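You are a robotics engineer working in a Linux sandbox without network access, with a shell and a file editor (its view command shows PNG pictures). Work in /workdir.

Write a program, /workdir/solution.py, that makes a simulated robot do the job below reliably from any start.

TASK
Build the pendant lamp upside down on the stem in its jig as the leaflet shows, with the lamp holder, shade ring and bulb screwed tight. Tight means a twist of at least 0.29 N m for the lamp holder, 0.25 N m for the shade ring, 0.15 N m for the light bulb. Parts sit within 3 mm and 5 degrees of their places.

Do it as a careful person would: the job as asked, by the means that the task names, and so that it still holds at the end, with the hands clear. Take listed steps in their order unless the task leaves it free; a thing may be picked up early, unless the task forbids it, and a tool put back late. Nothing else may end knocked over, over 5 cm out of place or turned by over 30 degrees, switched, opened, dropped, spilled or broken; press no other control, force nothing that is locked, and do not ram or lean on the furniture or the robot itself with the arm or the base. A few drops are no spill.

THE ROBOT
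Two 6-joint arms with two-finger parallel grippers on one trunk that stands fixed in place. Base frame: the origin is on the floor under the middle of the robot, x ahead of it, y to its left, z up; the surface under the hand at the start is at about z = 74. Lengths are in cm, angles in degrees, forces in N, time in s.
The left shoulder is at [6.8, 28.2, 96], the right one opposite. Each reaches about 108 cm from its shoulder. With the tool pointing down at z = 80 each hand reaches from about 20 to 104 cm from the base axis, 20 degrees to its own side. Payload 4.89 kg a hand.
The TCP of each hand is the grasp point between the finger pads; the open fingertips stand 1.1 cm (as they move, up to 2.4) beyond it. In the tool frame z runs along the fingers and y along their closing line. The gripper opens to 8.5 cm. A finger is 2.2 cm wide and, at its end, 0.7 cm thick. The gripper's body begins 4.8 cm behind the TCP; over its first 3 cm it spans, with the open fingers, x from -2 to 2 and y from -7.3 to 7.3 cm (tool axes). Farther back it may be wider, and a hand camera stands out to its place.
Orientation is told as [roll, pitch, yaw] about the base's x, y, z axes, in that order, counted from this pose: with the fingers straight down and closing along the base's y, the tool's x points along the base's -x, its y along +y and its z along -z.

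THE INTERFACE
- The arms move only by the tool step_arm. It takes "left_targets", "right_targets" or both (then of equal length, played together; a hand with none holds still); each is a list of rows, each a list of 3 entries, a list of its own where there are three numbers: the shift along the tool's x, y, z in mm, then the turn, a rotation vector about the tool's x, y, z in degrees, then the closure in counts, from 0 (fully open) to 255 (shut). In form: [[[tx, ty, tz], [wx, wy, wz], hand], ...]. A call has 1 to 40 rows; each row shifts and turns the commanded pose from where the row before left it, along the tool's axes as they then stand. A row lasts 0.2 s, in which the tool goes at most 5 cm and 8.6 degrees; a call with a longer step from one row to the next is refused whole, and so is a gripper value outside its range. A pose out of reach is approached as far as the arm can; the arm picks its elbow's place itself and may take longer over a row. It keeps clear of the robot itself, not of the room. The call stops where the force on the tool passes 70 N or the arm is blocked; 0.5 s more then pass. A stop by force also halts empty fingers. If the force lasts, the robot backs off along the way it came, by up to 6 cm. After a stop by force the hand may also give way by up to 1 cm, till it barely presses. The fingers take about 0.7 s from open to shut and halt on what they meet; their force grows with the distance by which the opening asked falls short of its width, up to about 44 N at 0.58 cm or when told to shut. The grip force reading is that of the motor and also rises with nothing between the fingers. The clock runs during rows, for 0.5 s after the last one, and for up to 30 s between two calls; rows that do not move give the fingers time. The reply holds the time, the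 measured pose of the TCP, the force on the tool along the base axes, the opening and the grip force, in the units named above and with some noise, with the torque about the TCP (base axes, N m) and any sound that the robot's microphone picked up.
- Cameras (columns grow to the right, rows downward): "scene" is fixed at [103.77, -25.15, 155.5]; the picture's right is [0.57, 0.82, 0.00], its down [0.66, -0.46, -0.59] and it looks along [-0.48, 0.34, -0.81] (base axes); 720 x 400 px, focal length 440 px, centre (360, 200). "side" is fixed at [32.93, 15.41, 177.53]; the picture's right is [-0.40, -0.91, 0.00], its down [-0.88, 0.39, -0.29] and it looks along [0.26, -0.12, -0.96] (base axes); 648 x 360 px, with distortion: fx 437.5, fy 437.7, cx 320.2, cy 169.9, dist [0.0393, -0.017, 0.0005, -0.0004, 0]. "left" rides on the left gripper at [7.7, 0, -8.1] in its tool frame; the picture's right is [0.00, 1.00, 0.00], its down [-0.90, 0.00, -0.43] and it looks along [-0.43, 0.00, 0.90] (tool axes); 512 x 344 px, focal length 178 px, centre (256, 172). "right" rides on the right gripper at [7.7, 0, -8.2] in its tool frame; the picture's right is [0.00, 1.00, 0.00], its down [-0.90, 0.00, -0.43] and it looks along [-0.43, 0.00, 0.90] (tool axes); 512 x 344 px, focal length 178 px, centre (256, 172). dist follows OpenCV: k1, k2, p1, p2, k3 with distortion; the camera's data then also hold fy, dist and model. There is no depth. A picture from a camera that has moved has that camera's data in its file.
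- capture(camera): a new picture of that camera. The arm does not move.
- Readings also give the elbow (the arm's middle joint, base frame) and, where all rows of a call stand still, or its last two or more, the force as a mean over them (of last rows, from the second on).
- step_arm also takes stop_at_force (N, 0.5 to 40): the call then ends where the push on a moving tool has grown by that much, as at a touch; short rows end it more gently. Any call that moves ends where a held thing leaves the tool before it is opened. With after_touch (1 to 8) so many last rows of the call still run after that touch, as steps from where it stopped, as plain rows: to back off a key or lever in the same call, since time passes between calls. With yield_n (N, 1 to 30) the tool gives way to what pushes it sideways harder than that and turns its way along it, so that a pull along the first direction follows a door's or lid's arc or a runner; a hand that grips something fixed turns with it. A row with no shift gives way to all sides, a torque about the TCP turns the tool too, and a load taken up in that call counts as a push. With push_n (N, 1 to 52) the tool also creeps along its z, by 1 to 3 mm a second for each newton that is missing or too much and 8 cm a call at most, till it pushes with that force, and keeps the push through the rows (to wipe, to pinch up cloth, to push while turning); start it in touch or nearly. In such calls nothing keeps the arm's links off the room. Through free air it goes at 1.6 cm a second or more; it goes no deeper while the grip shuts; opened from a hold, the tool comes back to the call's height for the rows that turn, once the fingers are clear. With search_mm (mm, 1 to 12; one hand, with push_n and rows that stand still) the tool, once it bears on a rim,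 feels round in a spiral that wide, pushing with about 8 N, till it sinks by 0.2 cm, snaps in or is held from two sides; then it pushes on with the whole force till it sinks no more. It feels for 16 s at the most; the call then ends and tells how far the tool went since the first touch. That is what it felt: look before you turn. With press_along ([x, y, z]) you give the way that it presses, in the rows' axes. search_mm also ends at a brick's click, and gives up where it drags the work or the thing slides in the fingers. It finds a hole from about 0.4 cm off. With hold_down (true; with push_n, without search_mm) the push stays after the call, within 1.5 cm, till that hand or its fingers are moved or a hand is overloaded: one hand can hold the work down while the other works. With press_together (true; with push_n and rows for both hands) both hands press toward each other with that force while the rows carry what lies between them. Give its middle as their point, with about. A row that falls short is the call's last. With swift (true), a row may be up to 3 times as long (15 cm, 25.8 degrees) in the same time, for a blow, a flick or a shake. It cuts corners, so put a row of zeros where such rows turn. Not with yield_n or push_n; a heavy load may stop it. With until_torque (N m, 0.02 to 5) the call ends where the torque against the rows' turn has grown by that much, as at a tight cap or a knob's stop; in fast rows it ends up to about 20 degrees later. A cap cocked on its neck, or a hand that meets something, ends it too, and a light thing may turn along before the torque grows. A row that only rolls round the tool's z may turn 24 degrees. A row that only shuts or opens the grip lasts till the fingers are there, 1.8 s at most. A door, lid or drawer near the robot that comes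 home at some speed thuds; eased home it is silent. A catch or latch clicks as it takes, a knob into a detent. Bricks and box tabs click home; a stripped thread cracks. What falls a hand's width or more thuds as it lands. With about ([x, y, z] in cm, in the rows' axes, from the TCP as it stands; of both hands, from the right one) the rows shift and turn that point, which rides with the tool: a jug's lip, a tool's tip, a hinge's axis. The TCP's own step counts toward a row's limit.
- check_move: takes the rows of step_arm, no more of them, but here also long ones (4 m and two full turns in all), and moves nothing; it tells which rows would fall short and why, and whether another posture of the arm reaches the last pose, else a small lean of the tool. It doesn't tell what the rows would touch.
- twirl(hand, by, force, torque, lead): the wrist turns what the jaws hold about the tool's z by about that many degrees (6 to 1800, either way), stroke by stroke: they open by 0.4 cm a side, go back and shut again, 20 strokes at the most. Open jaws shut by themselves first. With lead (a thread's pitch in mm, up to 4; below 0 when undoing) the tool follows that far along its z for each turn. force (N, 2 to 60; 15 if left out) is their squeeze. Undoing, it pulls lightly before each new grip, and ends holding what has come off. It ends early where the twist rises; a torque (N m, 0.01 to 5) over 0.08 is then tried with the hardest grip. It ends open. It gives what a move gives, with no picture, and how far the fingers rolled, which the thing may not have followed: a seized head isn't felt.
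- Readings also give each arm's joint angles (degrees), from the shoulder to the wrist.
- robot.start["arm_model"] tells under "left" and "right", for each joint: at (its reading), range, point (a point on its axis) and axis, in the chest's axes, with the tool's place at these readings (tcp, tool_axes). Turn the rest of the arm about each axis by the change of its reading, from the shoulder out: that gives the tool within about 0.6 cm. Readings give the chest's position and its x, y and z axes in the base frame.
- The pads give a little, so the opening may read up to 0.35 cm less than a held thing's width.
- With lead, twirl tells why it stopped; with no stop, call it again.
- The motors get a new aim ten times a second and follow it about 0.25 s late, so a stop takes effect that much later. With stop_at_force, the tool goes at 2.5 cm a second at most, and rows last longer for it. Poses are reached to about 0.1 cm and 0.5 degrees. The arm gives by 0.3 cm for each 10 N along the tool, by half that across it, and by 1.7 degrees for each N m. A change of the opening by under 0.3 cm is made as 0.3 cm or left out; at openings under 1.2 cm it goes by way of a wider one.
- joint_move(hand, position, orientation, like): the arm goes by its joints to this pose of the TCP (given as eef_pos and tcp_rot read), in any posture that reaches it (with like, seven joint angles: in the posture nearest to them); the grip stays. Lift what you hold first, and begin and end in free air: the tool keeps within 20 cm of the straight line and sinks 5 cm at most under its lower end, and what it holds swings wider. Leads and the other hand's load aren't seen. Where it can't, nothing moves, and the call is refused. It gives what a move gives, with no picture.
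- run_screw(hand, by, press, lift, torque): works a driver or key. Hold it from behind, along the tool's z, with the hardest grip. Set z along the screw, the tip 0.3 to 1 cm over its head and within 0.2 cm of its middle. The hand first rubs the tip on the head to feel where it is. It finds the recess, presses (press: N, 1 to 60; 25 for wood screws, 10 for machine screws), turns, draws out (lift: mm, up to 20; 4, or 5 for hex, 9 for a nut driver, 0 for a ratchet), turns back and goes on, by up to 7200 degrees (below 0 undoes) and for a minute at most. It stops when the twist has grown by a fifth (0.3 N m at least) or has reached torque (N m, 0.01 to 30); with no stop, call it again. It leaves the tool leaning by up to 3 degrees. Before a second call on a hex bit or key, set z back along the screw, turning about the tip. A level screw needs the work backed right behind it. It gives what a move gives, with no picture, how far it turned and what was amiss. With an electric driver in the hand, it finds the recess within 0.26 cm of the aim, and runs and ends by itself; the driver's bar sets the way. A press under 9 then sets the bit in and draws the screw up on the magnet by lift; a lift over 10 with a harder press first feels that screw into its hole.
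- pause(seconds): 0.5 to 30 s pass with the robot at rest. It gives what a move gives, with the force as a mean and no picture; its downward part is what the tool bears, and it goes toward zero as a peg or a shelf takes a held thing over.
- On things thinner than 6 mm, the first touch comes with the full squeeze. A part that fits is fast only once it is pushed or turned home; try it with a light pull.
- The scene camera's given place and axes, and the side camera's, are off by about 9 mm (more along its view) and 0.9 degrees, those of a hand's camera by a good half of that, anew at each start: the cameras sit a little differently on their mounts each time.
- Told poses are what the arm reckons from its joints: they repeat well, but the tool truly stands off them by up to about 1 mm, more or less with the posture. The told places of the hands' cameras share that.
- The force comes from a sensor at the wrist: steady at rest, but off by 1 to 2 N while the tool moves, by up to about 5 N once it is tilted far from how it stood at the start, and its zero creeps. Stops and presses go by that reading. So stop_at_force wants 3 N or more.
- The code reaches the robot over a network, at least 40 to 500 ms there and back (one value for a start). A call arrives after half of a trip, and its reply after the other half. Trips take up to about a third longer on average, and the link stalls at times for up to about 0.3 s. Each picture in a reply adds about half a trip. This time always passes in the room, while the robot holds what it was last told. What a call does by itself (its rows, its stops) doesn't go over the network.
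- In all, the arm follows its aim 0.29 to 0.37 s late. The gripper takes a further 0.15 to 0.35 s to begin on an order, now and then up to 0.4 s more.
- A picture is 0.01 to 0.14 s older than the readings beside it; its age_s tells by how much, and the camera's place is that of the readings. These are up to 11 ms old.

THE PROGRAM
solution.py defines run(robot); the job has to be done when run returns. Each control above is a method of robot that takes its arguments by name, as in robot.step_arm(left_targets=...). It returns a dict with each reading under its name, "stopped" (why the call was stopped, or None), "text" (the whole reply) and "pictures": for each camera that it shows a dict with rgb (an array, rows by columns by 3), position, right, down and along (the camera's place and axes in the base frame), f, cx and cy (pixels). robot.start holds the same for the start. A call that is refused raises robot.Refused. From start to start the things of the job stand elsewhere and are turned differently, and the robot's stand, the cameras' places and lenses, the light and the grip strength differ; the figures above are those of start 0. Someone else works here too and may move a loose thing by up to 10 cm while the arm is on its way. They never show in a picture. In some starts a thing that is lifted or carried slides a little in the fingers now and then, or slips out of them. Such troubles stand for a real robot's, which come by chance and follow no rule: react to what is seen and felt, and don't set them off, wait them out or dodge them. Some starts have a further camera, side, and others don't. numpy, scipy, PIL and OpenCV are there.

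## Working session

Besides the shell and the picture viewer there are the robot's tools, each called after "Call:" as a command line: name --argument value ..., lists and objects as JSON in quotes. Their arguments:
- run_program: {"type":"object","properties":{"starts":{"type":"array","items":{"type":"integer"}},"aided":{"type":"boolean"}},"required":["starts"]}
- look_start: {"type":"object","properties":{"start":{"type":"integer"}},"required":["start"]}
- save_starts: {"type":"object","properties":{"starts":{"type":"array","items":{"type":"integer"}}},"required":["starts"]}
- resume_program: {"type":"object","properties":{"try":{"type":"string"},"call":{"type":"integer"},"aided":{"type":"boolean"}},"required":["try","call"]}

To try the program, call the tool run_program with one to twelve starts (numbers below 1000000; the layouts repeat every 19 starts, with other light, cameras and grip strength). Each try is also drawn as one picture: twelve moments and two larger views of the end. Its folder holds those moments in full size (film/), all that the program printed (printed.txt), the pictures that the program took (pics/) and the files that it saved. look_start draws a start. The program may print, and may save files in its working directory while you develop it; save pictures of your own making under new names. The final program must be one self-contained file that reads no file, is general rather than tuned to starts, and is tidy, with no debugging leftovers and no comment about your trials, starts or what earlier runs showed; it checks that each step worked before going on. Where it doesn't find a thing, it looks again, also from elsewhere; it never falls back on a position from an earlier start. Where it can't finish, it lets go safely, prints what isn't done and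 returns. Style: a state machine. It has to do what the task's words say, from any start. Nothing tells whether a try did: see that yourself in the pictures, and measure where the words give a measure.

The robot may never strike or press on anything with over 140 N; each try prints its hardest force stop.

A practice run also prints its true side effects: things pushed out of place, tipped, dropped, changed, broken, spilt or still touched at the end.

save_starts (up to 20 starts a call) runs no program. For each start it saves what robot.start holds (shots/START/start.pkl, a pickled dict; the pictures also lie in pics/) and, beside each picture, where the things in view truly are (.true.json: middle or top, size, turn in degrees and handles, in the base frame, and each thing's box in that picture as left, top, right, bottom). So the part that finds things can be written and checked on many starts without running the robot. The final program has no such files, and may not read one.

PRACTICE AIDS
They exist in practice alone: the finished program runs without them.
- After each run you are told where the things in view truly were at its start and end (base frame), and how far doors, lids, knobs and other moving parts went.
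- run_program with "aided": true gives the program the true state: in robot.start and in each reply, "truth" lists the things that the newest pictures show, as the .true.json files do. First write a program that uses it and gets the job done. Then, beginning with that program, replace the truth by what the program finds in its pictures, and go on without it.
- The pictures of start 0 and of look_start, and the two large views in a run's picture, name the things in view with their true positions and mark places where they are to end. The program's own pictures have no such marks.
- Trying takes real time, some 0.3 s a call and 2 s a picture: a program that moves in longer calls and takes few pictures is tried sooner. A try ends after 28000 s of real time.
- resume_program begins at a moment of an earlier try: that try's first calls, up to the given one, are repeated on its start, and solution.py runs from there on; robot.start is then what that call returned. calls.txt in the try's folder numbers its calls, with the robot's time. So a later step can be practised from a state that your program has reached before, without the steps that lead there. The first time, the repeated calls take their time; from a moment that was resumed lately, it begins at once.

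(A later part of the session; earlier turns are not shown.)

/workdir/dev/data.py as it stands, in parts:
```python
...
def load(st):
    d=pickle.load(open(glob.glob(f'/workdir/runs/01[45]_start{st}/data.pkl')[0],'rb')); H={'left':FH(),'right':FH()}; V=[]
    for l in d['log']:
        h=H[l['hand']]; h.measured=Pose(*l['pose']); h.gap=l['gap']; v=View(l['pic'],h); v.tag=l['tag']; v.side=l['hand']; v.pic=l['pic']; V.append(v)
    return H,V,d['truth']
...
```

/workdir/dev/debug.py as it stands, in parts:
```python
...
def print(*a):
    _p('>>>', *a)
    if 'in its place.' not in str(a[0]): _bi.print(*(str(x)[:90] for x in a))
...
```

Call:
run_program --starts '[200,201,202,203,204,205,206,207,208,209,210,211]'

```text
start 200: the program ran to its end; ended at 836 s after 400 calls; force stops 0; side effects: none; picture: runs/030_start200/film.png
truly, at the start (base frame, cm): brass spacer middle [63.1, 17.6, 74.9], turned 171.0 degrees; brass cup middle [50.2, 1.9, 75.0], turned -83.0 degrees; fibre washer middle [45.1, -16.4, 74.2], turned -96.0 degrees; fibre washer middle [54.9, -32.0, 74.7], turned -91.0 degrees; glass shade middle [63.2, 32.9, 75.8], turned -4.0 degrees; lamp holder middle [77.3, -5.0, 77.0], turned 162.0 degrees; shade ring middle [62.2, -23.1, 74.7], turned 135.0 degrees; light bulb middle [74.8, -25.7, 75.9], turned 39.0 degrees; pendant leaflet middle [94.4, 0.2, 87.3], turned -95.0 degrees
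truly, at the end (base frame, cm): brass spacer middle [62.0, -5.0, 79.5], turned 168.0 degrees; brass cup middle [61.9, -5.0, 81.4], turned -83.0 degrees; fibre washer middle [62.1, -5.0, 83.3], turned -108.0 degrees; fibre washer middle [61.9, -5.0, 84.0], turned -102.0 degrees; glass shade middle [62.0, -4.9, 85.3], turned -10.0 degrees; lamp holder middle [62.0, -5.0, 83.7], turned -76.0 degrees; shade ring middle [62.0, -5.0, 84.9], turned -119.0 degrees; light bulb middle [62.0, -5.0, 88.6], turned -87.0 degrees
The spacer is in its place.
The cup is in its place.
The lamp holder is tight at 0.53 N m.
The lamp holder is in its place.
The washer is in its place.
The shade is in its place.
The washer is in its place.
The shade ring is tight at 0.43 N m.
The shade ring is in its place.
The bulb is tight at 0.25 N m.
The bulb is in its place.
The lamp is built.

start 201: the program ran to its end; ended at 876 s after 417 calls; force stops 0; side effects: none; picture: runs/030_start201/film.png
truly, at the start (base frame, cm): brass spacer middle [68.9, 8.5, 74.9], turned -116.0 degrees; brass cup middle [47.0, 5.8, 75.0], turned 159.0 degrees; fibre washer middle [63.6, -24.9, 74.2], turned -114.0 degrees; fibre washer middle [49.5, -34.2, 75.0], turned -92.0 degrees; glass shade middle [70.3, 22.2, 75.8], turned -112.0 degrees; lamp holder middle [48.7, 25.4, 77.0], turned 48.0 degrees; shade ring middle [73.8, -9.9, 74.7], turned -149.0 degrees; light bulb middle [42.1, -20.5, 75.9], turned 179.0 degrees
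truly, at the end (base frame, cm): brass spacer middle [62.0, -5.0, 79.5], turned -117.0 degrees; brass cup middle [62.0, -5.0, 81.4], turned 159.0 degrees; fibre washer middle [62.1, -4.8, 84.0], turned -103.0 degrees; glass shade middle [62.1, -5.0, 85.3], turned -118.0 degrees; lamp holder middle [62.0, -5.0, 83.7], turned 168.0 degrees; shade ring middle [62.0, -5.0, 84.9], turned -39.0 degrees; light bulb middle [62.0, -5.0, 88.6], turned -96.0 degrees
The spacer is in its place.
The cup is in its place.
The lamp holder is tight at 0.55 N m.
The lamp holder is in its place.
The washer is in its place.
The shade is in its place.
The washer is in its place.
The shade ring is tight at 0.47 N m.
The shade ring is in its place.
The bulb is tight at 0.27 N m.
The bulb is in its place.
The lamp is built.

start 202: the program ran to its end; ended at 862 s after 391 calls; force stops 0; side effects: none; picture: runs/030_start202/film.png
truly, at the start (base frame, cm): brass spacer middle [58.1, 19.6, 74.9], turned -133.0 degrees; brass cup middle [51.6, -6.3, 75.0], turned 44.0 degrees; fibre washer middle [51.5, -19.0, 75.0], turned -90.0 degrees; fibre washer middle [52.0, -27.1, 75.0], turned -88.0 degrees; glass shade middle [61.9, 40.1, 75.8], turned -104.0 degrees; lamp holder middle [50.4, 18.0, 77.0], turned 63.0 degrees; shade ring middle [43.8, -23.7, 74.7], turned 170.0 degrees; light bulb middle [63.2, -20.7, 75.9], turned 55.0 degrees
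truly, at the end (base frame, cm): brass spacer middle [62.0, 0.0, 79.5], turned -132.0 degrees; brass cup middle [62.0, 0.0, 81.4], turned 44.0 degrees; fibre washer middle [62.0, 0.0, 83.3], turned -101.0 degrees; fibre washer middle [62.0, 0.0, 84.0], turned -103.0 degrees; glass shade middle [62.0, -0.2, 85.3], turned -112.0 degrees; lamp holder middle [62.0, 0.0, 83.7], turned -174.0 degrees; shade ring middle [62.0, 0.0, 84.9], turned -84.0 degrees; light bulb middle [62.0, 0.0, 88.6], turned 146.0 degrees
The spacer is in its place.
The cup is in its place.
The lamp holder is tight at 0.50 N m.
The lamp holder is in its place.
The washer is in its place.
The shade is in its place.
The washer is in its place.
The shade ring is tight at 0.39 N m.
The shade ring is in its place.
The bulb is tight at 0.25 N m.
The bulb is in its place.
The lamp is built.

start 203: the program ran to its end; ended at 795 s after 407 calls; force stops 0; side effects: none; picture: runs/030_start203/film.png
truly, at the start (base frame, cm): brass spacer middle [46.2, -1.4, 74.9], turned 9.0 degrees; brass cup middle [46.3, 29.9, 75.0], turned 89.0 degrees; fibre washer middle [63.1, -28.0, 74.2], turned -89.0 degrees; fibre washer middle [49.5, -41.9, 74.7], turned -84.0 degrees; glass shade middle [61.5, 11.6, 75.8], turned -140.0 degrees; lamp holder middle [65.2, 28.4, 77.0], turned -118.0 degrees; shade ring middle [74.4, -24.8, 74.7], turned -125.0 degrees; light bulb middle [76.1, -11.2, 75.9], turned 4.0 degrees; safety goggles middle [97.1, -58.9, 77.7], turned -65.0 degrees
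truly, at the end (base frame, cm): brass spacer middle [62.0, -10.0, 79.5], turned 10.0 degrees; brass cup middle [62.0, -10.0, 81.4], turned 89.0 degrees; fibre washer middle [62.0, -10.0, 83.3], turned -102.0 degrees; fibre washer middle [62.1, -9.9, 84.0], turned -99.0 degrees; glass shade middle [62.0, -10.0, 85.3], turned -151.0 degrees; lamp holder middle [62.0, -10.0, 83.7], turned 2.0 degrees; shade ring middle [62.0, -10.0, 84.9], turned -24.0 degrees; light bulb middle [62.0, -10.0, 88.6], turned 96.0 degrees
The spacer is in its place.
The cup is in its place.
The lamp holder is tight at 0.45 N m.
The lamp holder is in its place.
The washer is in its place.
The shade is in its place.
The washer is in its place.
The shade ring is tight at 0.52 N m.
The shade ring is in its place.
The bulb is tight at 0.25 N m.
The bulb is in its place.
The lamp is built.

start 204: the program ran to its end; ended at 773 s after 391 calls; force stops 0; side effects: none; picture: runs/030_start204/film.png
truly, at the start (base frame, cm): brass spacer middle [71.1, -13.5, 74.9], turned 108.0 degrees; brass cup middle [45.4, 8.9, 75.0], turned 124.0 degrees; fibre washer middle [44.8, -20.3, 74.2], turned -90.0 degrees; fibre washer middle [46.6, -31.9, 74.2], turned -87.0 degrees; glass shade middle [57.5, 27.0, 75.8], turned -44.0 degrees; lamp holder middle [60.1, 7.3, 77.0], turned -81.0 degrees; shade ring middle [46.0, -6.8, 74.7], turned 9.0 degrees; light bulb middle [62.6, -15.1, 75.9], turned -19.0 degrees; pendant leaflet middle [90.5, -17.8, 87.3], turned -84.0 degrees
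truly, at the end (base frame, cm): brass spacer middle [62.1, -5.0, 79.5], turned 112.0 degrees; brass cup middle [61.9, -5.0, 81.4], turned 124.0 degrees; fibre washer middle [62.0, -5.0, 83.3], turned -100.0 degrees; fibre washer middle [62.0, -5.0, 84.0], turned -98.0 degrees; glass shade middle [62.0, -4.8, 85.3], turned -58.0 degrees; lamp holder middle [62.0, -5.0, 83.7], turned 42.0 degrees; shade ring middle [62.0, -5.0, 84.9], turned 116.0 degrees; light bulb middle [62.0, -5.0, 88.6], turned 137.0 degrees
The spacer is in its place.
The cup is in its place.
The lamp holder is tight at 0.54 N m.
The lamp holder is in its place.
The washer is in its place.
The shade is in its place.
The washer is in its place.
The shade ring is tight at 0.45 N m.
The shade ring is in its place.
The bulb is tight at 0.28 N m.
The bulb is in its place.
The lamp is built.

start 205: the program ran to its end; ended at 856 s after 388 calls; force stops 0; side effects: none; picture: runs/030_start205/film.png
truly, at the start (base frame, cm): brass spacer middle [62.7, 34.6, 74.9], turned 63.0 degrees; brass cup middle [47.8, 2.0, 75.0], turned -152.0 degrees; fibre washer middle [57.2, -20.8, 74.2], turned -107.0 degrees; fibre washer middle [51.6, -32.6, 75.0], turned -81.0 degrees; glass shade middle [68.6, 18.3, 75.8], turned -72.0 degrees; lamp holder middle [49.4, 25.0, 77.0], turned -83.0 degrees; shade ring middle [49.6, -42.1, 74.7], turned 75.0 degrees; light bulb middle [64.4, -23.0, 75.9], turned 157.0 degrees; pendant leaflet middle [92.0, -16.7, 87.3], turned -103.0 degrees
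truly, at the end (base frame, cm): brass spacer middle [62.0, -5.0, 79.5], turned 66.0 degrees; brass cup middle [62.0, -5.0, 81.4], turned -158.0 degrees; fibre washer middle [62.0, -5.0, 83.3], turned -113.0 degrees; fibre washer middle [62.0, -5.1, 84.0], turned -88.0 degrees; glass shade middle [62.1, -5.1, 85.3], turned -85.0 degrees; lamp holder middle [62.0, -5.0, 83.7], turned 43.0 degrees; shade ring middle [62.0, -5.0, 84.9], turned 154.0 degrees; light bulb middle [62.0, -5.0, 88.6], turned -19.0 degrees
The spacer is in its place.
The cup is in its place.
The lamp holder is tight at 0.50 N m.
The lamp holder is in its place.
The washer is in its place.
The shade is in its place.
The washer is in its place.
The shade ring is tight at 0.39 N m.
The shade ring is in its place.
The bulb is tight at 0.26 N m.
The bulb is in its place.
The lamp is built.

start 206: the program ran to its end; ended at 1009 s after 453 calls; force stops 0; side effects: none; picture: runs/030_start206/film.png
truly, at the start (base frame, cm): brass spacer middle [42.6, 30.8, 74.9], turned -160.0 degrees; brass cup middle [50.8, -2.0, 75.0], turned 125.0 degrees; fibre washer middle [62.1, -22.0, 74.2], turned -97.0 degrees; fibre washer middle [54.6, -33.5, 74.7], turned -95.0 degrees; glass shade middle [58.4, 20.4, 75.8], turned -174.0 degrees; lamp holder middle [73.2, 11.7, 77.0], turned -172.0 degrees; shade ring middle [75.2, -29.4, 74.7], turned -70.0 degrees; light bulb middle [72.8, -15.6, 75.9], turned 44.0 degrees; pendant leaflet middle [90.3, -9.7, 87.3], turned -91.0 degrees
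truly, at the end (base frame, cm): brass spacer middle [62.0, 0.1, 79.5], turned -159.0 degrees; brass cup middle [62.0, 0.1, 81.4], turned 125.0 degrees; fibre washer middle [62.0, 0.0, 83.3], turned -109.0 degrees; fibre washer middle [62.0, 0.0, 84.0], turned -110.0 degrees; glass shade middle [61.9, 0.0, 85.3], turned 169.0 degrees; lamp holder middle [62.0, 0.0, 83.7], turned -49.0 degrees; shade ring middle [62.0, 0.0, 84.9], turned 38.0 degrees; light bulb middle [62.0, 0.0, 88.6], turned -84.0 degrees
The spacer is in its place.
The cup is in its place.
The lamp holder is tight at 0.46 N m.
The lamp holder is in its place.
The washer is in its place.
The shade is in its place.
The washer is in its place.
PICK: the shade ring is no longer where it was
The shade ring is tight at 0.40 N m.
The shade ring is in its place.
The bulb is tight at 0.24 N m.
The bulb is in its place.
The lamp is built.

start 207: the program ran to its end; ended at 1025 s after 462 calls; force stops 0; side effects: none; picture: runs/030_start207/film.png
truly, at the start (base frame, cm): brass spacer middle [47.9, 4.0, 74.9], turned 113.0 degrees; brass cup middle [49.7, -14.3, 75.0], turned 49.0 degrees; fibre washer middle [63.7, -18.8, 74.2], turned -102.0 degrees; fibre washer middle [51.1, -34.7, 75.0], turned -89.0 degrees; glass shade middle [65.9, 20.1, 75.8], turned -163.0 degrees; lamp holder middle [47.5, 29.9, 77.0], turned -121.0 degrees; shade ring middle [74.8, -10.3, 74.7], turned 87.0 degrees; light bulb middle [71.0, -28.9, 75.9], turned 81.0 degrees; pendant leaflet middle [92.5, -13.5, 87.3], turned -99.0 degrees
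truly, at the end (base frame, cm): brass spacer middle [62.0, -5.0, 79.5], turned 113.0 degrees; brass cup middle [61.9, -5.0, 81.4], turned 49.0 degrees; fibre washer middle [62.0, -4.9, 83.3], turned -113.0 degrees; fibre washer middle [62.0, -4.9, 84.0], turned -100.0 degrees; glass shade middle [62.1, -5.0, 85.3], turned -167.0 degrees; lamp holder middle [62.0, -5.0, 83.7], turned 20.0 degrees; shade ring middle [62.0, -5.0, 84.9], turned -144.0 degrees; light bulb middle [62.0, -5.0, 88.6], turned -82.0 degrees
The spacer is in its place.
The cup is in its place.
MOUNT: the lamp holder has slipped out of the fingers
The lamp holder is tight at 0.60 N m.
The lamp holder is in its place.
The washer is in its place.
The shade is in its place.
The washer is in its place.
The shade ring is tight at 0.39 N m.
The shade ring is in its place.
The bulb is tight at 0.24 N m.
The bulb is in its place.
The lamp is built.

start 208: the program ran to its end; ended at 866 s after 402 calls; force stops 0; side effects: none; picture: runs/030_start208/film.png
truly, at the start (base frame, cm): brass spacer middle [59.7, 18.2, 74.9], turned -35.0 degrees; brass cup middle [48.6, -8.9, 75.0], turned 126.0 degrees; fibre washer middle [51.4, -20.0, 75.0], turned -94.0 degrees; fibre washer middle [50.9, -29.0, 75.0], turned -91.0 degrees; glass shade middle [52.1, 39.9, 75.8], turned -48.0 degrees; lamp holder middle [65.7, 11.5, 77.0], turned -94.0 degrees; shade ring middle [51.0, 13.7, 74.7], turned -122.0 degrees; light bulb middle [66.0, -16.4, 75.9], turned 24.0 degrees; pendant leaflet middle [86.8, 12.1, 87.3], turned -83.0 degrees
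truly, at the end (base frame, cm): brass spacer middle [62.0, 0.0, 79.5], turned -34.0 degrees; brass cup middle [62.0, 0.0, 81.4], turned 127.0 degrees; fibre washer middle [62.1, 0.0, 83.3], turned -101.0 degrees; fibre washer middle [62.0, 0.1, 84.0], turned -97.0 degrees; glass shade middle [62.0, 0.1, 85.3], turned -60.0 degrees; lamp holder middle [62.0, 0.0, 83.7], turned 25.0 degrees; shade ring middle [62.0, 0.0, 84.9], turned -16.0 degrees; light bulb middle [62.0, 0.0, 88.6], turned 132.0 degrees
The spacer is in its place.
The cup is in its place.
The lamp holder is tight at 0.72 N m.
The lamp holder is in its place.
The washer is in its place.
The shade is in its place.
The washer is in its place.
The shade ring is tight at 0.58 N m.
The shade ring is in its place.
The bulb is tight at 0.27 N m.
The bulb is in its place.
The lamp is built.

start 209: the program ran to its end; ended at 871 s after 399 calls; force stops 0; side effects: none; picture: runs/030_start209/film.png
truly, at the start (base frame, cm): brass spacer middle [71.5, -2.9, 74.9], turned -50.0 degrees; brass cup middle [48.0, 8.7, 75.0], turned -126.0 degrees; fibre washer middle [44.9, -5.4, 74.2], turned -90.0 degrees; fibre washer middle [62.2, -17.1, 74.2], turned -97.0 degrees; glass shade middle [68.4, 25.4, 75.8], turned 113.0 degrees; lamp holder middle [48.7, 22.6, 77.0], turned -176.0 degrees; shade ring middle [72.9, -20.0, 74.7], turned 126.0 degrees; light bulb middle [52.3, -7.3, 75.9], turned 115.0 degrees; pendant leaflet middle [92.9, 7.9, 87.3], turned -86.0 degrees
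truly, at the end (base frame, cm): brass spacer middle [61.9, 5.0, 79.5], turned -50.0 degrees; brass cup middle [61.9, 5.0, 81.4], turned -126.0 degrees; fibre washer middle [61.9, 5.1, 83.3], turned -97.0 degrees; fibre washer middle [62.1, 5.1, 84.0], turned -104.0 degrees; glass shade middle [62.0, 4.9, 85.3], turned 106.0 degrees; lamp holder middle [62.0, 5.0, 83.7], turned -52.0 degrees; shade ring middle [62.0, 5.0, 84.9], turned -123.0 degrees; light bulb middle [62.0, 5.0, 88.6], turned -63.0 degrees
The spacer is in its place.
The cup is in its place.
The lamp holder is tight at 0.66 N m.
The lamp holder is in its place.
The washer is in its place.
The shade is in its place.
The washer is in its place.
The shade ring is tight at 0.40 N m.
The shade ring is in its place.
The bulb is tight at 0.25 N m.
The bulb is in its place.
The lamp is built.

start 210: the program ran to its end; ended at 937 s after 410 calls; force stops 0; side effects: none; picture: runs/030_start210/film.png
truly, at the start (base frame, cm): brass spacer middle [71.9, -10.5, 74.9], turned 73.0 degrees; brass cup middle [74.8, 3.3, 75.0], turned -166.0 degrees; fibre washer middle [47.4, -16.8, 74.2], turned -80.0 degrees; fibre washer middle [45.0, -32.3, 74.2], turned -90.0 degrees; glass shade middle [66.3, 29.8, 75.8], turned -8.0 degrees; lamp holder middle [49.7, 5.1, 77.0], turned -96.0 degrees; shade ring middle [70.1, -25.3, 74.7], turned 131.0 degrees; light bulb middle [60.8, -39.8, 75.9], turned 54.0 degrees
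truly, at the end (base frame, cm): brass spacer middle [62.0, -5.0, 79.5], turned 67.0 degrees; brass cup middle [62.0, -5.0, 81.4], turned -166.0 degrees; fibre washer middle [62.1, -5.0, 83.3], turned -87.0 degrees; fibre washer middle [62.0, -5.0, 84.0], turned -99.0 degrees; glass shade middle [62.0, -5.1, 85.3], turned -13.0 degrees; lamp holder middle [62.0, -5.0, 83.7], turned 20.0 degrees; shade ring middle [62.0, -5.0, 84.9], turned -121.0 degrees; light bulb middle [62.0, -5.0, 88.6], turned 143.0 degrees
The spacer is in its place.
The cup is in its place.
The lamp holder is tight at 0.56 N m.
The lamp holder is in its place.
The washer is in its place.
The shade is in its place.
The washer is in its place.
The shade ring is tight at 0.42 N m.
The shade ring is in its place.
The bulb is tight at 0.24 N m.
The bulb is in its place.
The lamp is built.

start 211: the program ran to its end; ended at 980 s after 442 calls; force stops 0; side effects: none; picture: runs/030_start211/film.png
truly, at the start (base frame, cm): brass spacer middle [67.5, -7.2, 74.9], turned 71.0 degrees; brass cup middle [44.7, 31.7, 75.0], turned 86.0 degrees; fibre washer middle [61.1, -16.0, 74.2], turned -91.0 degrees; fibre washer middle [51.5, -22.1, 75.0], turned -96.0 degrees; glass shade middle [64.8, 24.1, 75.8], turned 163.0 degrees; lamp holder middle [56.4, 45.3, 77.0], turned 152.0 degrees; shade ring middle [48.0, 6.3, 74.7], turned -86.0 degrees; light bulb middle [71.2, -19.0, 75.9], turned 120.0 degrees; pendant leaflet middle [91.0, 13.5, 87.3], turned -85.0 degrees
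truly, at the end (base frame, cm): brass spacer middle [62.0, 5.0, 79.5], turned 63.0 degrees; brass cup middle [62.0, 5.0, 81.4], turned 86.0 degrees; fibre washer middle [61.9, 5.0, 83.3], turned -100.0 degrees; fibre washer middle [61.9, 5.0, 84.0], turned -108.0 degrees; glass shade middle [61.9, 5.2, 85.3], turned 151.0 degrees; lamp holder middle [62.0, 5.0, 83.7], turned -86.0 degrees; shade ring middle [62.0, 5.0, 84.9], turned 21.0 degrees; light bulb middle [62.0, 5.0, 88.6], turned -61.0 degrees
PICK: the spacer is no longer where it was
The spacer is in its place.
The cup is in its place.
The lamp holder is tight at 0.48 N m.
The lamp holder is in its place.
The washer is in its place.
The shade is in its place.
The washer is in its place.
The shade ring is tight at 0.39 N m.
The shade ring is in its place.
The bulb is tight at 0.24 N m.
The bulb is in its place.
The lamp is built.
```

```bash
cd /workdir && ls runs/030_start201/pics | grep png | tr '\n' ' ' | cut -c1-1500; echo; cd dev && cat > t20.py <<'E'
import pickle,glob,numpy as np,collections
off=collections.defaultdict(list)
for f in sorted(glob.glob('/workdir/runs/02[2-8]_start*/log.pkl')):
    d=pickle.load(open(f,'rb')); L=d[0] if isinstance(d,tuple) else d
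    if L[-1]['done']!=7 or L[-1]['state']!='inspect': continue
    T=L[-1]['truth']; 
    for t in T:
        c=np.array(t['centre']); jy=5*round(L[-1]['jig'][0][1]/5)
        r=np.hypot(c[0]-62,c[1]-jy)
        if r<2: off[t['name']].append((round(r,2),t['tilt']))
print(T[0])
for k,v in off.items(): print(k,len(v),'max off',sorted(x[0] for x in v)[-5:],'max tilt',max(x[1] for x in v))
E
OMP_NUM_THREADS=1 timeout 500 python3 t20.py
```

```text
000_left.png 000_right.png 000_scene.png 000_side.png 005_left.png 008_left.png 013_right.png 017_right.png 021_right.png 024_right.png 026_right.png 029_right.png 031_right.png 034_right.png 040_left.png 043_left.png 045_left.png 048_left.png 050_left.png 053_left.png 058_left.png 062_left.png 070_left.png 074_left.png 086_left.png 091_left.png 095_left.png 103_left.png 106_left.png 117_left.png 123_left.png 126_left.png 133_left.png 137_left.png 188_left.png 195_right.png 198_right.png 206_right.png 209_right.png 220_right.png 224_right.png 227_right.png 234_right.png 238_right.png 246_right.png 250_right.png 253_right.png 261_right.png 264_right.png 267_right.png 279_right.png 285_left.png 288_left.png 295_left.png 298_left.png 309_left.png 314_right.png 317_right.png 323_right.png 327_right.png 339_right.png 343_right.png 346_right.png 352_right.png 356_right.png 409_right.png 414_right.png 417_right.png 424_right.png 427_right.png 468_right.png 

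{'name': 'brass spacer', 'centre': [62.0, -5.1, 79.5], 'size': [2.4, 2.4, 1.8], 'yaw': -158.0, 'tilt': 0, 'foot_top_z': [78.6, 80.4]}
brass spacer 16 max off [np.float64(0.1), np.float64(0.1), np.float64(0.1), np.float64(0.1), np.float64(0.1)] max tilt 0
brass cup 16 max off [np.float64(0.0), np.float64(0.1), np.float64(0.1), np.float64(0.1), np.float64(0.1)] max tilt 0
fibre washer 32 max off [np.float64(0.1), np.float64(0.1), np.float64(0.1), np.float64(0.1), np.float64(0.14)] max tilt 0
glass shade 16 max off [np.float64(0.1), np.float64(0.1), np.float64(0.1), np.float64(0.1), np.float64(0.14)] max tilt 0
lamp holder 16 max off [np.float64(0.0), np.float64(0.0), np.float64(0.0), np.float64(0.0), np.float64(0.0)] max tilt 0
shade ring 16 max off [np.float64(0.0), np.float64(0.0), np.float64(0.0), np.float64(0.0), np.float64(0.0)] max tilt 0
light bulb 11 max off [np.float64(0.0), np.float64(0.0), np.float64(0.0), np.float64(0.0), np.float64(0.0)] max tilt 0
```

```bash
cd /workdir && python3 - <<'E'
import cv2,numpy as np
ims=[cv2.imread(f'runs/030_start201/pics/{n}.png') for n in ('224_right','227_right','298_left','339_right')]
cv2.imwrite('v/w201.png',np.vstack([np.hstack(ims[:2]),np.hstack(ims[2:])]))
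E
```

```text
(no output)
```

View /workdir/v/w201.png

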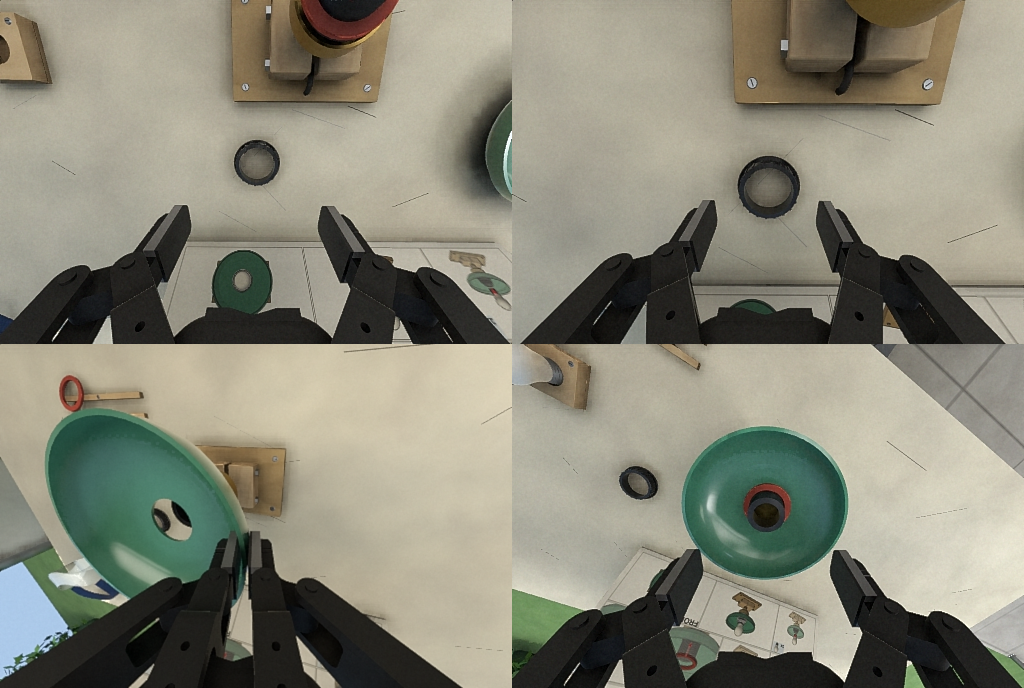

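Call:
run_program --starts '[3001,3002,3003,3004,3005,3006,3007,3008,3009,3010,3011,3012]'

```text
start 3001: the program ran to its end; ended at 786 s after 390 calls; force stops 0; side effects: none; picture: runs/031_start3001/film.png
truly, at the start (base frame, cm): brass spacer middle [59.7, 18.2, 74.9], turned -35.0 degrees; brass cup middle [48.6, -8.9, 75.0], turned 126.0 degrees; fibre washer middle [51.4, -20.0, 75.0], turned -94.0 degrees; fibre washer middle [50.9, -29.0, 75.0], turned -91.0 degrees; glass shade middle [52.1, 39.9, 75.8], turned -48.0 degrees; lamp holder middle [65.7, 11.5, 77.0], turned -94.0 degrees; shade ring middle [51.0, 13.7, 74.7], turned -122.0 degrees; light bulb middle [66.0, -16.4, 75.9], turned 24.0 degrees; pendant leaflet middle [86.8, 12.1, 87.3], turned -83.0 degrees
truly, at the end (base frame, cm): brass spacer middle [62.1, 0.0, 79.5], turned -35.0 degrees; brass cup middle [62.0, 0.0, 81.4], turned 126.0 degrees; fibre washer middle [61.9, -0.1, 83.3], turned -110.0 degrees; fibre washer middle [62.0, 0.1, 84.0], turned -99.0 degrees; glass shade middle [61.9, 0.0, 85.3], turned -57.0 degrees; lamp holder middle [62.0, 0.0, 83.7], turned 25.0 degrees; shade ring middle [62.0, 0.0, 84.9], turned -13.0 degrees; light bulb middle [62.0, 0.0, 88.6], turned 140.0 degrees
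The spacer is in its place.
The cup is in its place.
The lamp holder is tight at 0.71 N m.
The lamp holder is in its place.
The washer is in its place.
The shade is in its place.
The washer is in its place.
The shade ring is tight at 0.52 N m.
The shade ring is in its place.
The bulb is tight at 0.26 N m.
The bulb is in its place.
The lamp is built.

start 3002: the program ran to its end; ended at 861 s after 440 calls; force stops 0; side effects: none; picture: runs/031_start3002/film.png
truly, at the start (base frame, cm): brass spacer middle [71.5, -2.9, 74.9], turned -50.0 degrees; brass cup middle [48.0, 8.7, 75.0], turned -126.0 degrees; fibre washer middle [44.9, -5.4, 74.2], turned -90.0 degrees; fibre washer middle [62.2, -17.1, 74.2], turned -97.0 degrees; glass shade middle [68.4, 25.4, 75.8], turned 113.0 degrees; lamp holder middle [48.7, 22.6, 77.0], turned -176.0 degrees; shade ring middle [72.9, -20.0, 74.7], turned 126.0 degrees; light bulb middle [52.3, -7.3, 75.9], turned 115.0 degrees
truly, at the end (base frame, cm): brass spacer middle [62.0, 5.0, 79.5], turned -50.0 degrees; brass cup middle [62.0, 5.0, 81.4], turned -126.0 degrees; fibre washer middle [61.9, 5.1, 83.3], turned -97.0 degrees; fibre washer middle [61.9, 5.0, 84.0], turned -105.0 degrees; glass shade middle [62.0, 5.0, 85.3], turned 104.0 degrees; lamp holder middle [62.0, 5.0, 83.7], turned -67.0 degrees; shade ring middle [62.0, 5.0, 84.9], turned -117.0 degrees; light bulb middle [62.0, 5.0, 88.6], turned -67.0 degrees
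The spacer is in its place.
The cup is in its place.
The lamp holder is tight at 0.71 N m.
The lamp holder is in its place.
The washer is in its place.
PICK: the bulb has slipped out of the fingers
The shade is in its place.
The washer is in its place.
The shade ring is tight at 0.47 N m.
The shade ring is in its place.
The bulb is tight at 0.25 N m.
The bulb is in its place.
The lamp is built.

start 3003: the program ran to its end; ended at 989 s after 462 calls; force stops 0; side effects: none; picture: runs/031_start3003/film.png
truly, at the start (base frame, cm): brass spacer middle [71.9, -10.5, 74.9], turned 73.0 degrees; brass cup middle [74.8, 3.3, 75.0], turned -166.0 degrees; fibre washer middle [47.4, -16.8, 74.2], turned -80.0 degrees; fibre washer middle [45.0, -32.2, 74.2], turned -90.0 degrees; glass shade middle [66.3, 29.8, 75.8], turned -8.0 degrees; lamp holder middle [49.7, 5.1, 77.0], turned -96.0 degrees; shade ring middle [70.1, -25.3, 74.7], turned 131.0 degrees; light bulb middle [60.8, -39.8, 75.9], turned 54.0 degrees
truly, at the end (base frame, cm): brass spacer middle [61.9, -5.0, 79.5], turned 66.0 degrees; brass cup middle [62.0, -5.0, 81.4], turned -160.0 degrees; fibre washer middle [62.0, -5.0, 83.3], turned -88.0 degrees; fibre washer middle [61.9, -4.9, 84.0], turned -101.0 degrees; glass shade middle [62.0, -4.9, 85.3], turned -14.0 degrees; lamp holder middle [62.0, -5.0, 83.7], turned 27.0 degrees; shade ring middle [62.0, -5.0, 84.9], turned -122.0 degrees; light bulb middle [62.0, -5.0, 88.6], turned 146.0 degrees
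The spacer is in its place.
MOUNT: the cup has slipped out of the fingers
PICK: the cup is no longer where it was
The cup is in its place.
The lamp holder is tight at 0.46 N m.
The lamp holder is in its place.
The washer is in its place.
The shade is in its place.
The washer is in its place.
The shade ring is tight at 0.39 N m.
The shade ring is in its place.
The bulb is tight at 0.24 N m.
The bulb is in its place.
The lamp is built.

start 3004: the program ran to its end; ended at 894 s after 478 calls; force stops 0; side effects: none; picture: runs/031_start3004/film.png
truly, at the start (base frame, cm): brass spacer middle [67.5, -7.2, 74.9], turned 71.0 degrees; brass cup middle [44.7, 31.7, 75.0], turned 86.0 degrees; fibre washer middle [61.1, -16.0, 74.2], turned -91.0 degrees; fibre washer middle [51.5, -22.1, 75.0], turned -96.0 degrees; glass shade middle [64.8, 24.1, 75.8], turned 163.0 degrees; lamp holder middle [56.4, 45.3, 77.0], turned 152.0 degrees; shade ring middle [48.0, 6.3, 74.7], turned -86.0 degrees; light bulb middle [71.2, -19.0, 75.9], turned 120.0 degrees
truly, at the end (base frame, cm): brass spacer middle [62.0, 5.0, 79.5], turned 69.0 degrees; brass cup middle [62.1, 5.0, 81.4], turned 86.0 degrees; fibre washer middle [62.0, 5.0, 83.3], turned -99.0 degrees; fibre washer middle [62.1, 5.0, 84.0], turned -107.0 degrees; glass shade middle [62.0, 5.0, 85.3], turned 151.0 degrees; lamp holder middle [62.0, 5.0, 83.7], turned -83.0 degrees; shade ring middle [62.0, 5.0, 84.9], turned 22.0 degrees; light bulb middle [62.0, 5.0, 88.6], turned -61.0 degrees
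PICK: the spacer is no longer where it was
The spacer is in its place.
The cup is in its place.
The lamp holder is tight at 0.53 N m.
The lamp holder is in its place.
The washer is in its place.
The shade is in its place.
PICK: the fingers did not close on the washer
The washer is in its place.
The shade ring is tight at 0.43 N m.
The shade ring is in its place.
The bulb is tight at 0.24 N m.
The bulb is in its place.
The lamp is built.

start 3005: the program ran to its end; ended at 968 s after 440 calls; force stops 0; side effects: none; picture: runs/031_start3005/film.png
truly, at the start (base frame, cm): brass spacer middle [73.6, -14.0, 74.9], turned -161.0 degrees; brass cup middle [65.3, 18.2, 75.0], turned -28.0 degrees; fibre washer middle [53.2, -16.8, 74.2], turned -109.0 degrees; fibre washer middle [61.3, -26.8, 74.2], turned -85.0 degrees; glass shade middle [64.1, 42.6, 75.8], turned -163.0 degrees; lamp holder middle [57.0, 7.9, 77.0], turned 73.0 degrees; shade ring middle [49.6, -45.9, 74.7], turned -1.0 degrees; light bulb middle [48.1, -6.7, 75.9], turned 165.0 degrees
truly, at the end (base frame, cm): brass spacer middle [62.0, -5.0, 79.5], turned -157.0 degrees; brass cup middle [62.0, -5.0, 81.4], turned -29.0 degrees; fibre washer middle [62.0, -5.0, 83.3], turned -118.0 degrees; fibre washer middle [62.0, -5.0, 84.0], turned -96.0 degrees; glass shade middle [62.0, -5.0, 85.3], turned -169.0 degrees; lamp holder middle [62.0, -5.0, 83.7], turned -164.0 degrees; shade ring middle [62.0, -5.0, 84.9], turned 107.0 degrees; light bulb middle [62.0, -5.0, 88.6], turned -42.0 degrees
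The spacer is in its place.
The cup is in its place.
The lamp holder is tight at 0.57 N m.
The lamp holder is in its place.
PICK: the washer is no longer where it was
The washer is in its place.
The shade is in its place.
The washer is in its place.
The shade ring is tight at 0.41 N m.
The shade ring is in its place.
The bulb is tight at 0.28 N m.
The bulb is in its place.
The lamp is built.

start 3006: the program ran to its end; ended at 894 s after 445 calls; force stops 0; side effects: none; picture: runs/031_start3006/film.png
truly, at the start (base frame, cm): brass spacer middle [60.5, 39.5, 74.9], turned 101.0 degrees; brass cup middle [48.2, 2.8, 75.0], turned -19.0 degrees; fibre washer middle [60.8, -18.6, 74.2], turned -102.0 degrees; fibre washer middle [53.5, -29.7, 74.9], turned -94.0 degrees; glass shade middle [63.9, 21.8, 75.8], turned 59.0 degrees; lamp holder middle [46.3, 21.7, 77.0], turned 22.0 degrees; shade ring middle [45.0, -9.2, 74.7], turned 44.0 degrees; light bulb middle [70.2, -38.9, 75.9], turned 29.0 degrees
truly, at the end (base frame, cm): brass spacer middle [61.9, 0.0, 79.5], turned 101.0 degrees; brass cup middle [62.0, 0.0, 81.4], turned -18.0 degrees; fibre washer middle [62.0, 0.0, 83.3], turned -112.0 degrees; fibre washer middle [61.9, 0.0, 84.0], turned -105.0 degrees; glass shade middle [61.9, -0.1, 85.3], turned 48.0 degrees; lamp holder middle [62.0, 0.0, 83.7], turned 145.0 degrees; shade ring middle [62.0, 0.0, 84.9], turned 151.0 degrees; light bulb middle [62.0, 0.0, 88.6], turned 133.0 degrees
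The spacer is in its place.
The cup is in its place.
The lamp holder is tight at 0.45 N m.
The lamp holder is in its place.
PICK: the washer is no longer where it was
The washer is in its place.
The shade is in its place.
The washer is in its place.
The shade ring is tight at 0.45 N m.
The shade ring is in its place.
The bulb is tight at 0.26 N m.
The bulb is in its place.
The lamp is built.

start 3007: the program ran to its end; ended at 794 s after 406 calls; force stops 0; side effects: none; picture: runs/031_start3007/film.png
truly, at the start (base frame, cm): brass spacer middle [49.2, 28.7, 74.9], turned -162.0 degrees; brass cup middle [47.8, -14.5, 75.0], turned -114.0 degrees; fibre washer middle [64.4, -20.2, 74.2], turned -103.0 degrees; fibre washer middle [52.0, -37.5, 74.8], turned -85.0 degrees; glass shade middle [49.5, 7.0, 75.8], turned -49.0 degrees; lamp holder middle [71.2, 8.3, 77.0], turned 99.0 degrees; shade ring middle [44.0, -31.7, 74.7], turned -20.0 degrees; light bulb middle [72.9, -30.0, 75.9], turned 52.0 degrees
truly, at the end (base frame, cm): brass spacer middle [62.0, -5.0, 79.5], turned -157.0 degrees; brass cup middle [62.0, -5.0, 81.4], turned -113.0 degrees; fibre washer middle [62.0, -4.9, 83.3], turned -111.0 degrees; fibre washer middle [62.0, -5.0, 84.0], turned -92.0 degrees; glass shade middle [62.0, -5.1, 85.3], turned -60.0 degrees; lamp holder middle [62.0, -5.0, 83.7], turned -139.0 degrees; shade ring middle [62.0, -5.0, 84.9], turned 91.0 degrees; light bulb middle [62.0, -5.0, 88.6], turned -102.0 degrees
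The spacer is in its place.
The cup is in its place.
The lamp holder is tight at 0.58 N m.
The lamp holder is in its place.
The washer is in its place.
The shade is in its place.
The washer is in its place.
The shade ring is tight at 0.40 N m.
The shade ring is in its place.
The bulb is tight at 0.37 N m.
The bulb is in its place.
The lamp is built.

start 3008: the program ran to its end; ended at 890 s after 457 calls; force stops 0; side effects: none; picture: runs/031_start3008/film.png
truly, at the start (base frame, cm): brass spacer middle [51.1, -4.9, 74.9], turned -65.0 degrees; brass cup middle [43.6, 27.3, 75.0], turned 66.0 degrees; fibre washer middle [56.4, -20.3, 74.2], turned -87.0 degrees; fibre washer middle [51.8, -27.7, 75.0], turned -88.0 degrees; glass shade middle [66.8, 33.5, 75.8], turned -70.0 degrees; lamp holder middle [47.1, 38.1, 77.0], turned 157.0 degrees; shade ring middle [73.5, 5.5, 74.7], turned -113.0 degrees; light bulb middle [58.7, 14.4, 75.9], turned -164.0 degrees; pendant leaflet middle [91.4, 9.4, 87.3], turned -96.0 degrees
truly, at the end (base frame, cm): brass spacer middle [62.0, 0.0, 79.5], turned -67.0 degrees; brass cup middle [62.0, 0.0, 81.4], turned 66.0 degrees; fibre washer middle [62.0, 0.0, 83.3], turned -97.0 degrees; fibre washer middle [62.0, 0.1, 84.0], turned -99.0 degrees; glass shade middle [61.9, 0.0, 85.3], turned -84.0 degrees; lamp holder middle [62.0, 0.0, 83.7], turned -81.0 degrees; shade ring middle [62.0, 0.0, 84.9], turned -59.0 degrees; light bulb middle [62.0, 0.0, 88.6], turned -55.0 degrees
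The spacer is in its place.
The cup is in its place.
The lamp holder is tight at 0.53 N m.
The lamp holder is in its place.
The washer is in its place.
The shade is in its place.
The washer is in its place.
The shade ring is tight at 0.46 N m.
The shade ring is in its place.
The bulb is tight at 0.26 N m.
The bulb is in its place.
The lamp is built.

start 3009: the program ran to its end; ended at 866 s after 398 calls; force stops 0; side effects: none; picture: runs/031_start3009/film.png
truly, at the start (base frame, cm): brass spacer middle [54.6, -16.9, 74.9], turned -111.0 degrees; brass cup middle [50.2, -9.0, 75.0], turned -146.0 degrees; fibre washer middle [51.4, -24.6, 75.0], turned -91.0 degrees; fibre washer middle [53.3, -38.5, 74.7], turned -66.0 degrees; glass shade middle [66.6, 16.2, 75.8], turned -144.0 degrees; lamp holder middle [53.4, 33.8, 77.0], turned 103.0 degrees; shade ring middle [62.1, -21.0, 74.7], turned 74.0 degrees; light bulb middle [75.4, -18.4, 75.9], turned -20.0 degrees
truly, at the end (base frame, cm): brass spacer middle [62.1, -5.0, 79.5], turned -111.0 degrees; brass cup middle [62.0, -4.9, 81.4], turned -146.0 degrees; fibre washer middle [62.0, -4.9, 83.3], turned -100.0 degrees; fibre washer middle [61.9, -4.9, 84.0], turned -80.0 degrees; glass shade middle [62.0, -5.0, 85.3], turned -157.0 degrees; lamp holder middle [62.0, -5.0, 83.7], turned -135.0 degrees; shade ring middle [62.0, -5.0, 84.9], turned -179.0 degrees; light bulb middle [62.0, -5.0, 88.6], turned -13.0 degrees
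The spacer is in its place.
The cup is in its place.
The lamp holder is tight at 0.55 N m.
The lamp holder is in its place.
The washer is in its place.
The shade is in its place.
The washer is in its place.
The shade ring is tight at 0.43 N m.
The shade ring is in its place.
The bulb is tight at 0.25 N m.
The bulb is in its place.
The lamp is built.

start 3010: the program ran to its end; ended at 833 s after 387 calls; force stops 0; side effects: none; picture: runs/031_start3010/film.png
truly, at the start (base frame, cm): brass spacer middle [50.5, -22.3, 74.9], turned 126.0 degrees; brass cup middle [46.4, 0.9, 75.0], turned -135.0 degrees; fibre washer middle [60.3, -37.7, 74.2], turned -72.0 degrees; fibre washer middle [51.5, -40.2, 75.0], turned -86.0 degrees; glass shade middle [64.7, 23.4, 75.8], turned 152.0 degrees; lamp holder middle [48.4, 23.6, 77.0], turned -5.0 degrees; shade ring middle [47.6, -10.1, 74.7], turned 105.0 degrees; light bulb middle [74.1, -25.9, 75.9], turned 21.0 degrees; pendant leaflet middle [90.1, -17.4, 87.3], turned -89.0 degrees
truly, at the end (base frame, cm): brass spacer middle [62.0, -15.0, 79.5], turned 126.0 degrees; brass cup middle [62.0, -14.9, 81.4], turned -135.0 degrees; fibre washer middle [62.0, -15.0, 83.3], turned -79.0 degrees; fibre washer middle [61.9, -15.1, 84.0], turned -92.0 degrees; glass shade middle [62.0, -15.0, 85.3], turned 146.0 degrees; lamp holder middle [62.0, -15.0, 83.7], turned 118.0 degrees; shade ring middle [62.0, -15.0, 84.9], turned -146.0 degrees; light bulb middle [62.0, -15.0, 88.6], turned 138.0 degrees
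The spacer is in its place.
The cup is in its place.
The lamp holder is tight at 0.45 N m.
The lamp holder is in its place.
The washer is in its place.
The shade is in its place.
The washer is in its place.
The shade ring is tight at 0.40 N m.
The shade ring is in its place.
The bulb is tight at 0.24 N m.
The bulb is in its place.
The lamp is built.

start 3011: the program ran to its end; ended at 748 s after 386 calls; force stops 0; side effects: none; picture: runs/031_start3011/film.png
truly, at the start (base frame, cm): brass spacer middle [61.2, 24.6, 74.9], turned -145.0 degrees; brass cup middle [50.7, 14.3, 75.0], turned -5.0 degrees; fibre washer middle [49.3, -6.8, 74.2], turned -58.0 degrees; fibre washer middle [52.0, -25.9, 74.9], turned -83.0 degrees; glass shade middle [59.3, 42.7, 75.8], turned 28.0 degrees; lamp holder middle [72.9, 4.4, 77.0], turned 171.0 degrees; shade ring middle [42.9, -21.2, 74.7], turned -148.0 degrees; light bulb middle [78.2, -29.0, 75.9], turned -3.0 degrees; pendant leaflet middle [88.1, 0.0, 87.3], turned -91.0 degrees
truly, at the end (base frame, cm): brass spacer middle [62.0, 5.0, 79.5], turned -146.0 degrees; brass cup middle [62.0, 5.0, 81.4], turned -5.0 degrees; fibre washer middle [62.0, 5.1, 83.3], turned -63.0 degrees; fibre washer middle [62.0, 5.0, 84.0], turned -93.0 degrees; glass shade middle [61.9, 5.1, 85.3], turned 20.0 degrees; lamp holder middle [62.0, 5.0, 83.7], turned -67.0 degrees; shade ring middle [62.0, 5.0, 84.9], turned -38.0 degrees; light bulb middle [62.0, 5.0, 88.6], turned -84.0 degrees
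The spacer is in its place.
The cup is in its place.
The lamp holder is tight at 0.72 N m.
The lamp holder is in its place.
The washer is in its place.
The shade is in its place.
The washer is in its place.
The shade ring is tight at 0.39 N m.
The shade ring is in its place.
The bulb is tight at 0.25 N m.
The bulb is in its place.
The lamp is built.

start 3012: the program ran to its end; ended at 1000 s after 476 calls; force stops 0; side effects: none; picture: runs/031_start3012/film.png
truly, at the start (base frame, cm): brass spacer middle [63.1, 17.6, 74.9], turned 171.0 degrees; brass cup middle [50.2, 1.9, 75.0], turned -83.0 degrees; fibre washer middle [45.1, -16.4, 74.2], turned -96.0 degrees; fibre washer middle [54.9, -32.0, 74.7], turned -91.0 degrees; glass shade middle [63.2, 32.9, 75.8], turned -4.0 degrees; lamp holder middle [77.4, -5.0, 77.0], turned 162.0 degrees; shade ring middle [62.2, -23.1, 74.7], turned 135.0 degrees; light bulb middle [74.8, -25.7, 75.9], turned 39.0 degrees
truly, at the end (base frame, cm): brass spacer middle [62.0, -5.0, 79.5], turned 170.0 degrees; brass cup middle [61.9, -5.0, 81.4], turned -82.0 degrees; fibre washer middle [62.0, -5.0, 83.3], turned -103.0 degrees; fibre washer middle [62.0, -5.0, 84.0], turned -99.0 degrees; glass shade middle [62.1, -4.9, 85.3], turned -8.0 degrees; lamp holder middle [62.0, -5.0, 83.7], turned -74.0 degrees; shade ring middle [62.0, -5.0, 84.9], turned -116.0 degrees; light bulb middle [62.0, -5.0, 88.6], turned -83.0 degrees
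The spacer is in its place.
The cup is in its place.
The lamp holder is tight at 0.57 N m.
The lamp holder is in its place.
The washer is in its place.
The shade is in its place.
MOUNT: there is no room to put the washer in its place
PICK: the washer is no longer where it was
The washer is in its place.
The shade ring is tight at 0.39 N m.
The shade ring is in its place.
The bulb is tight at 0.25 N m.
The bulb is in its place.
The lamp is built.
```

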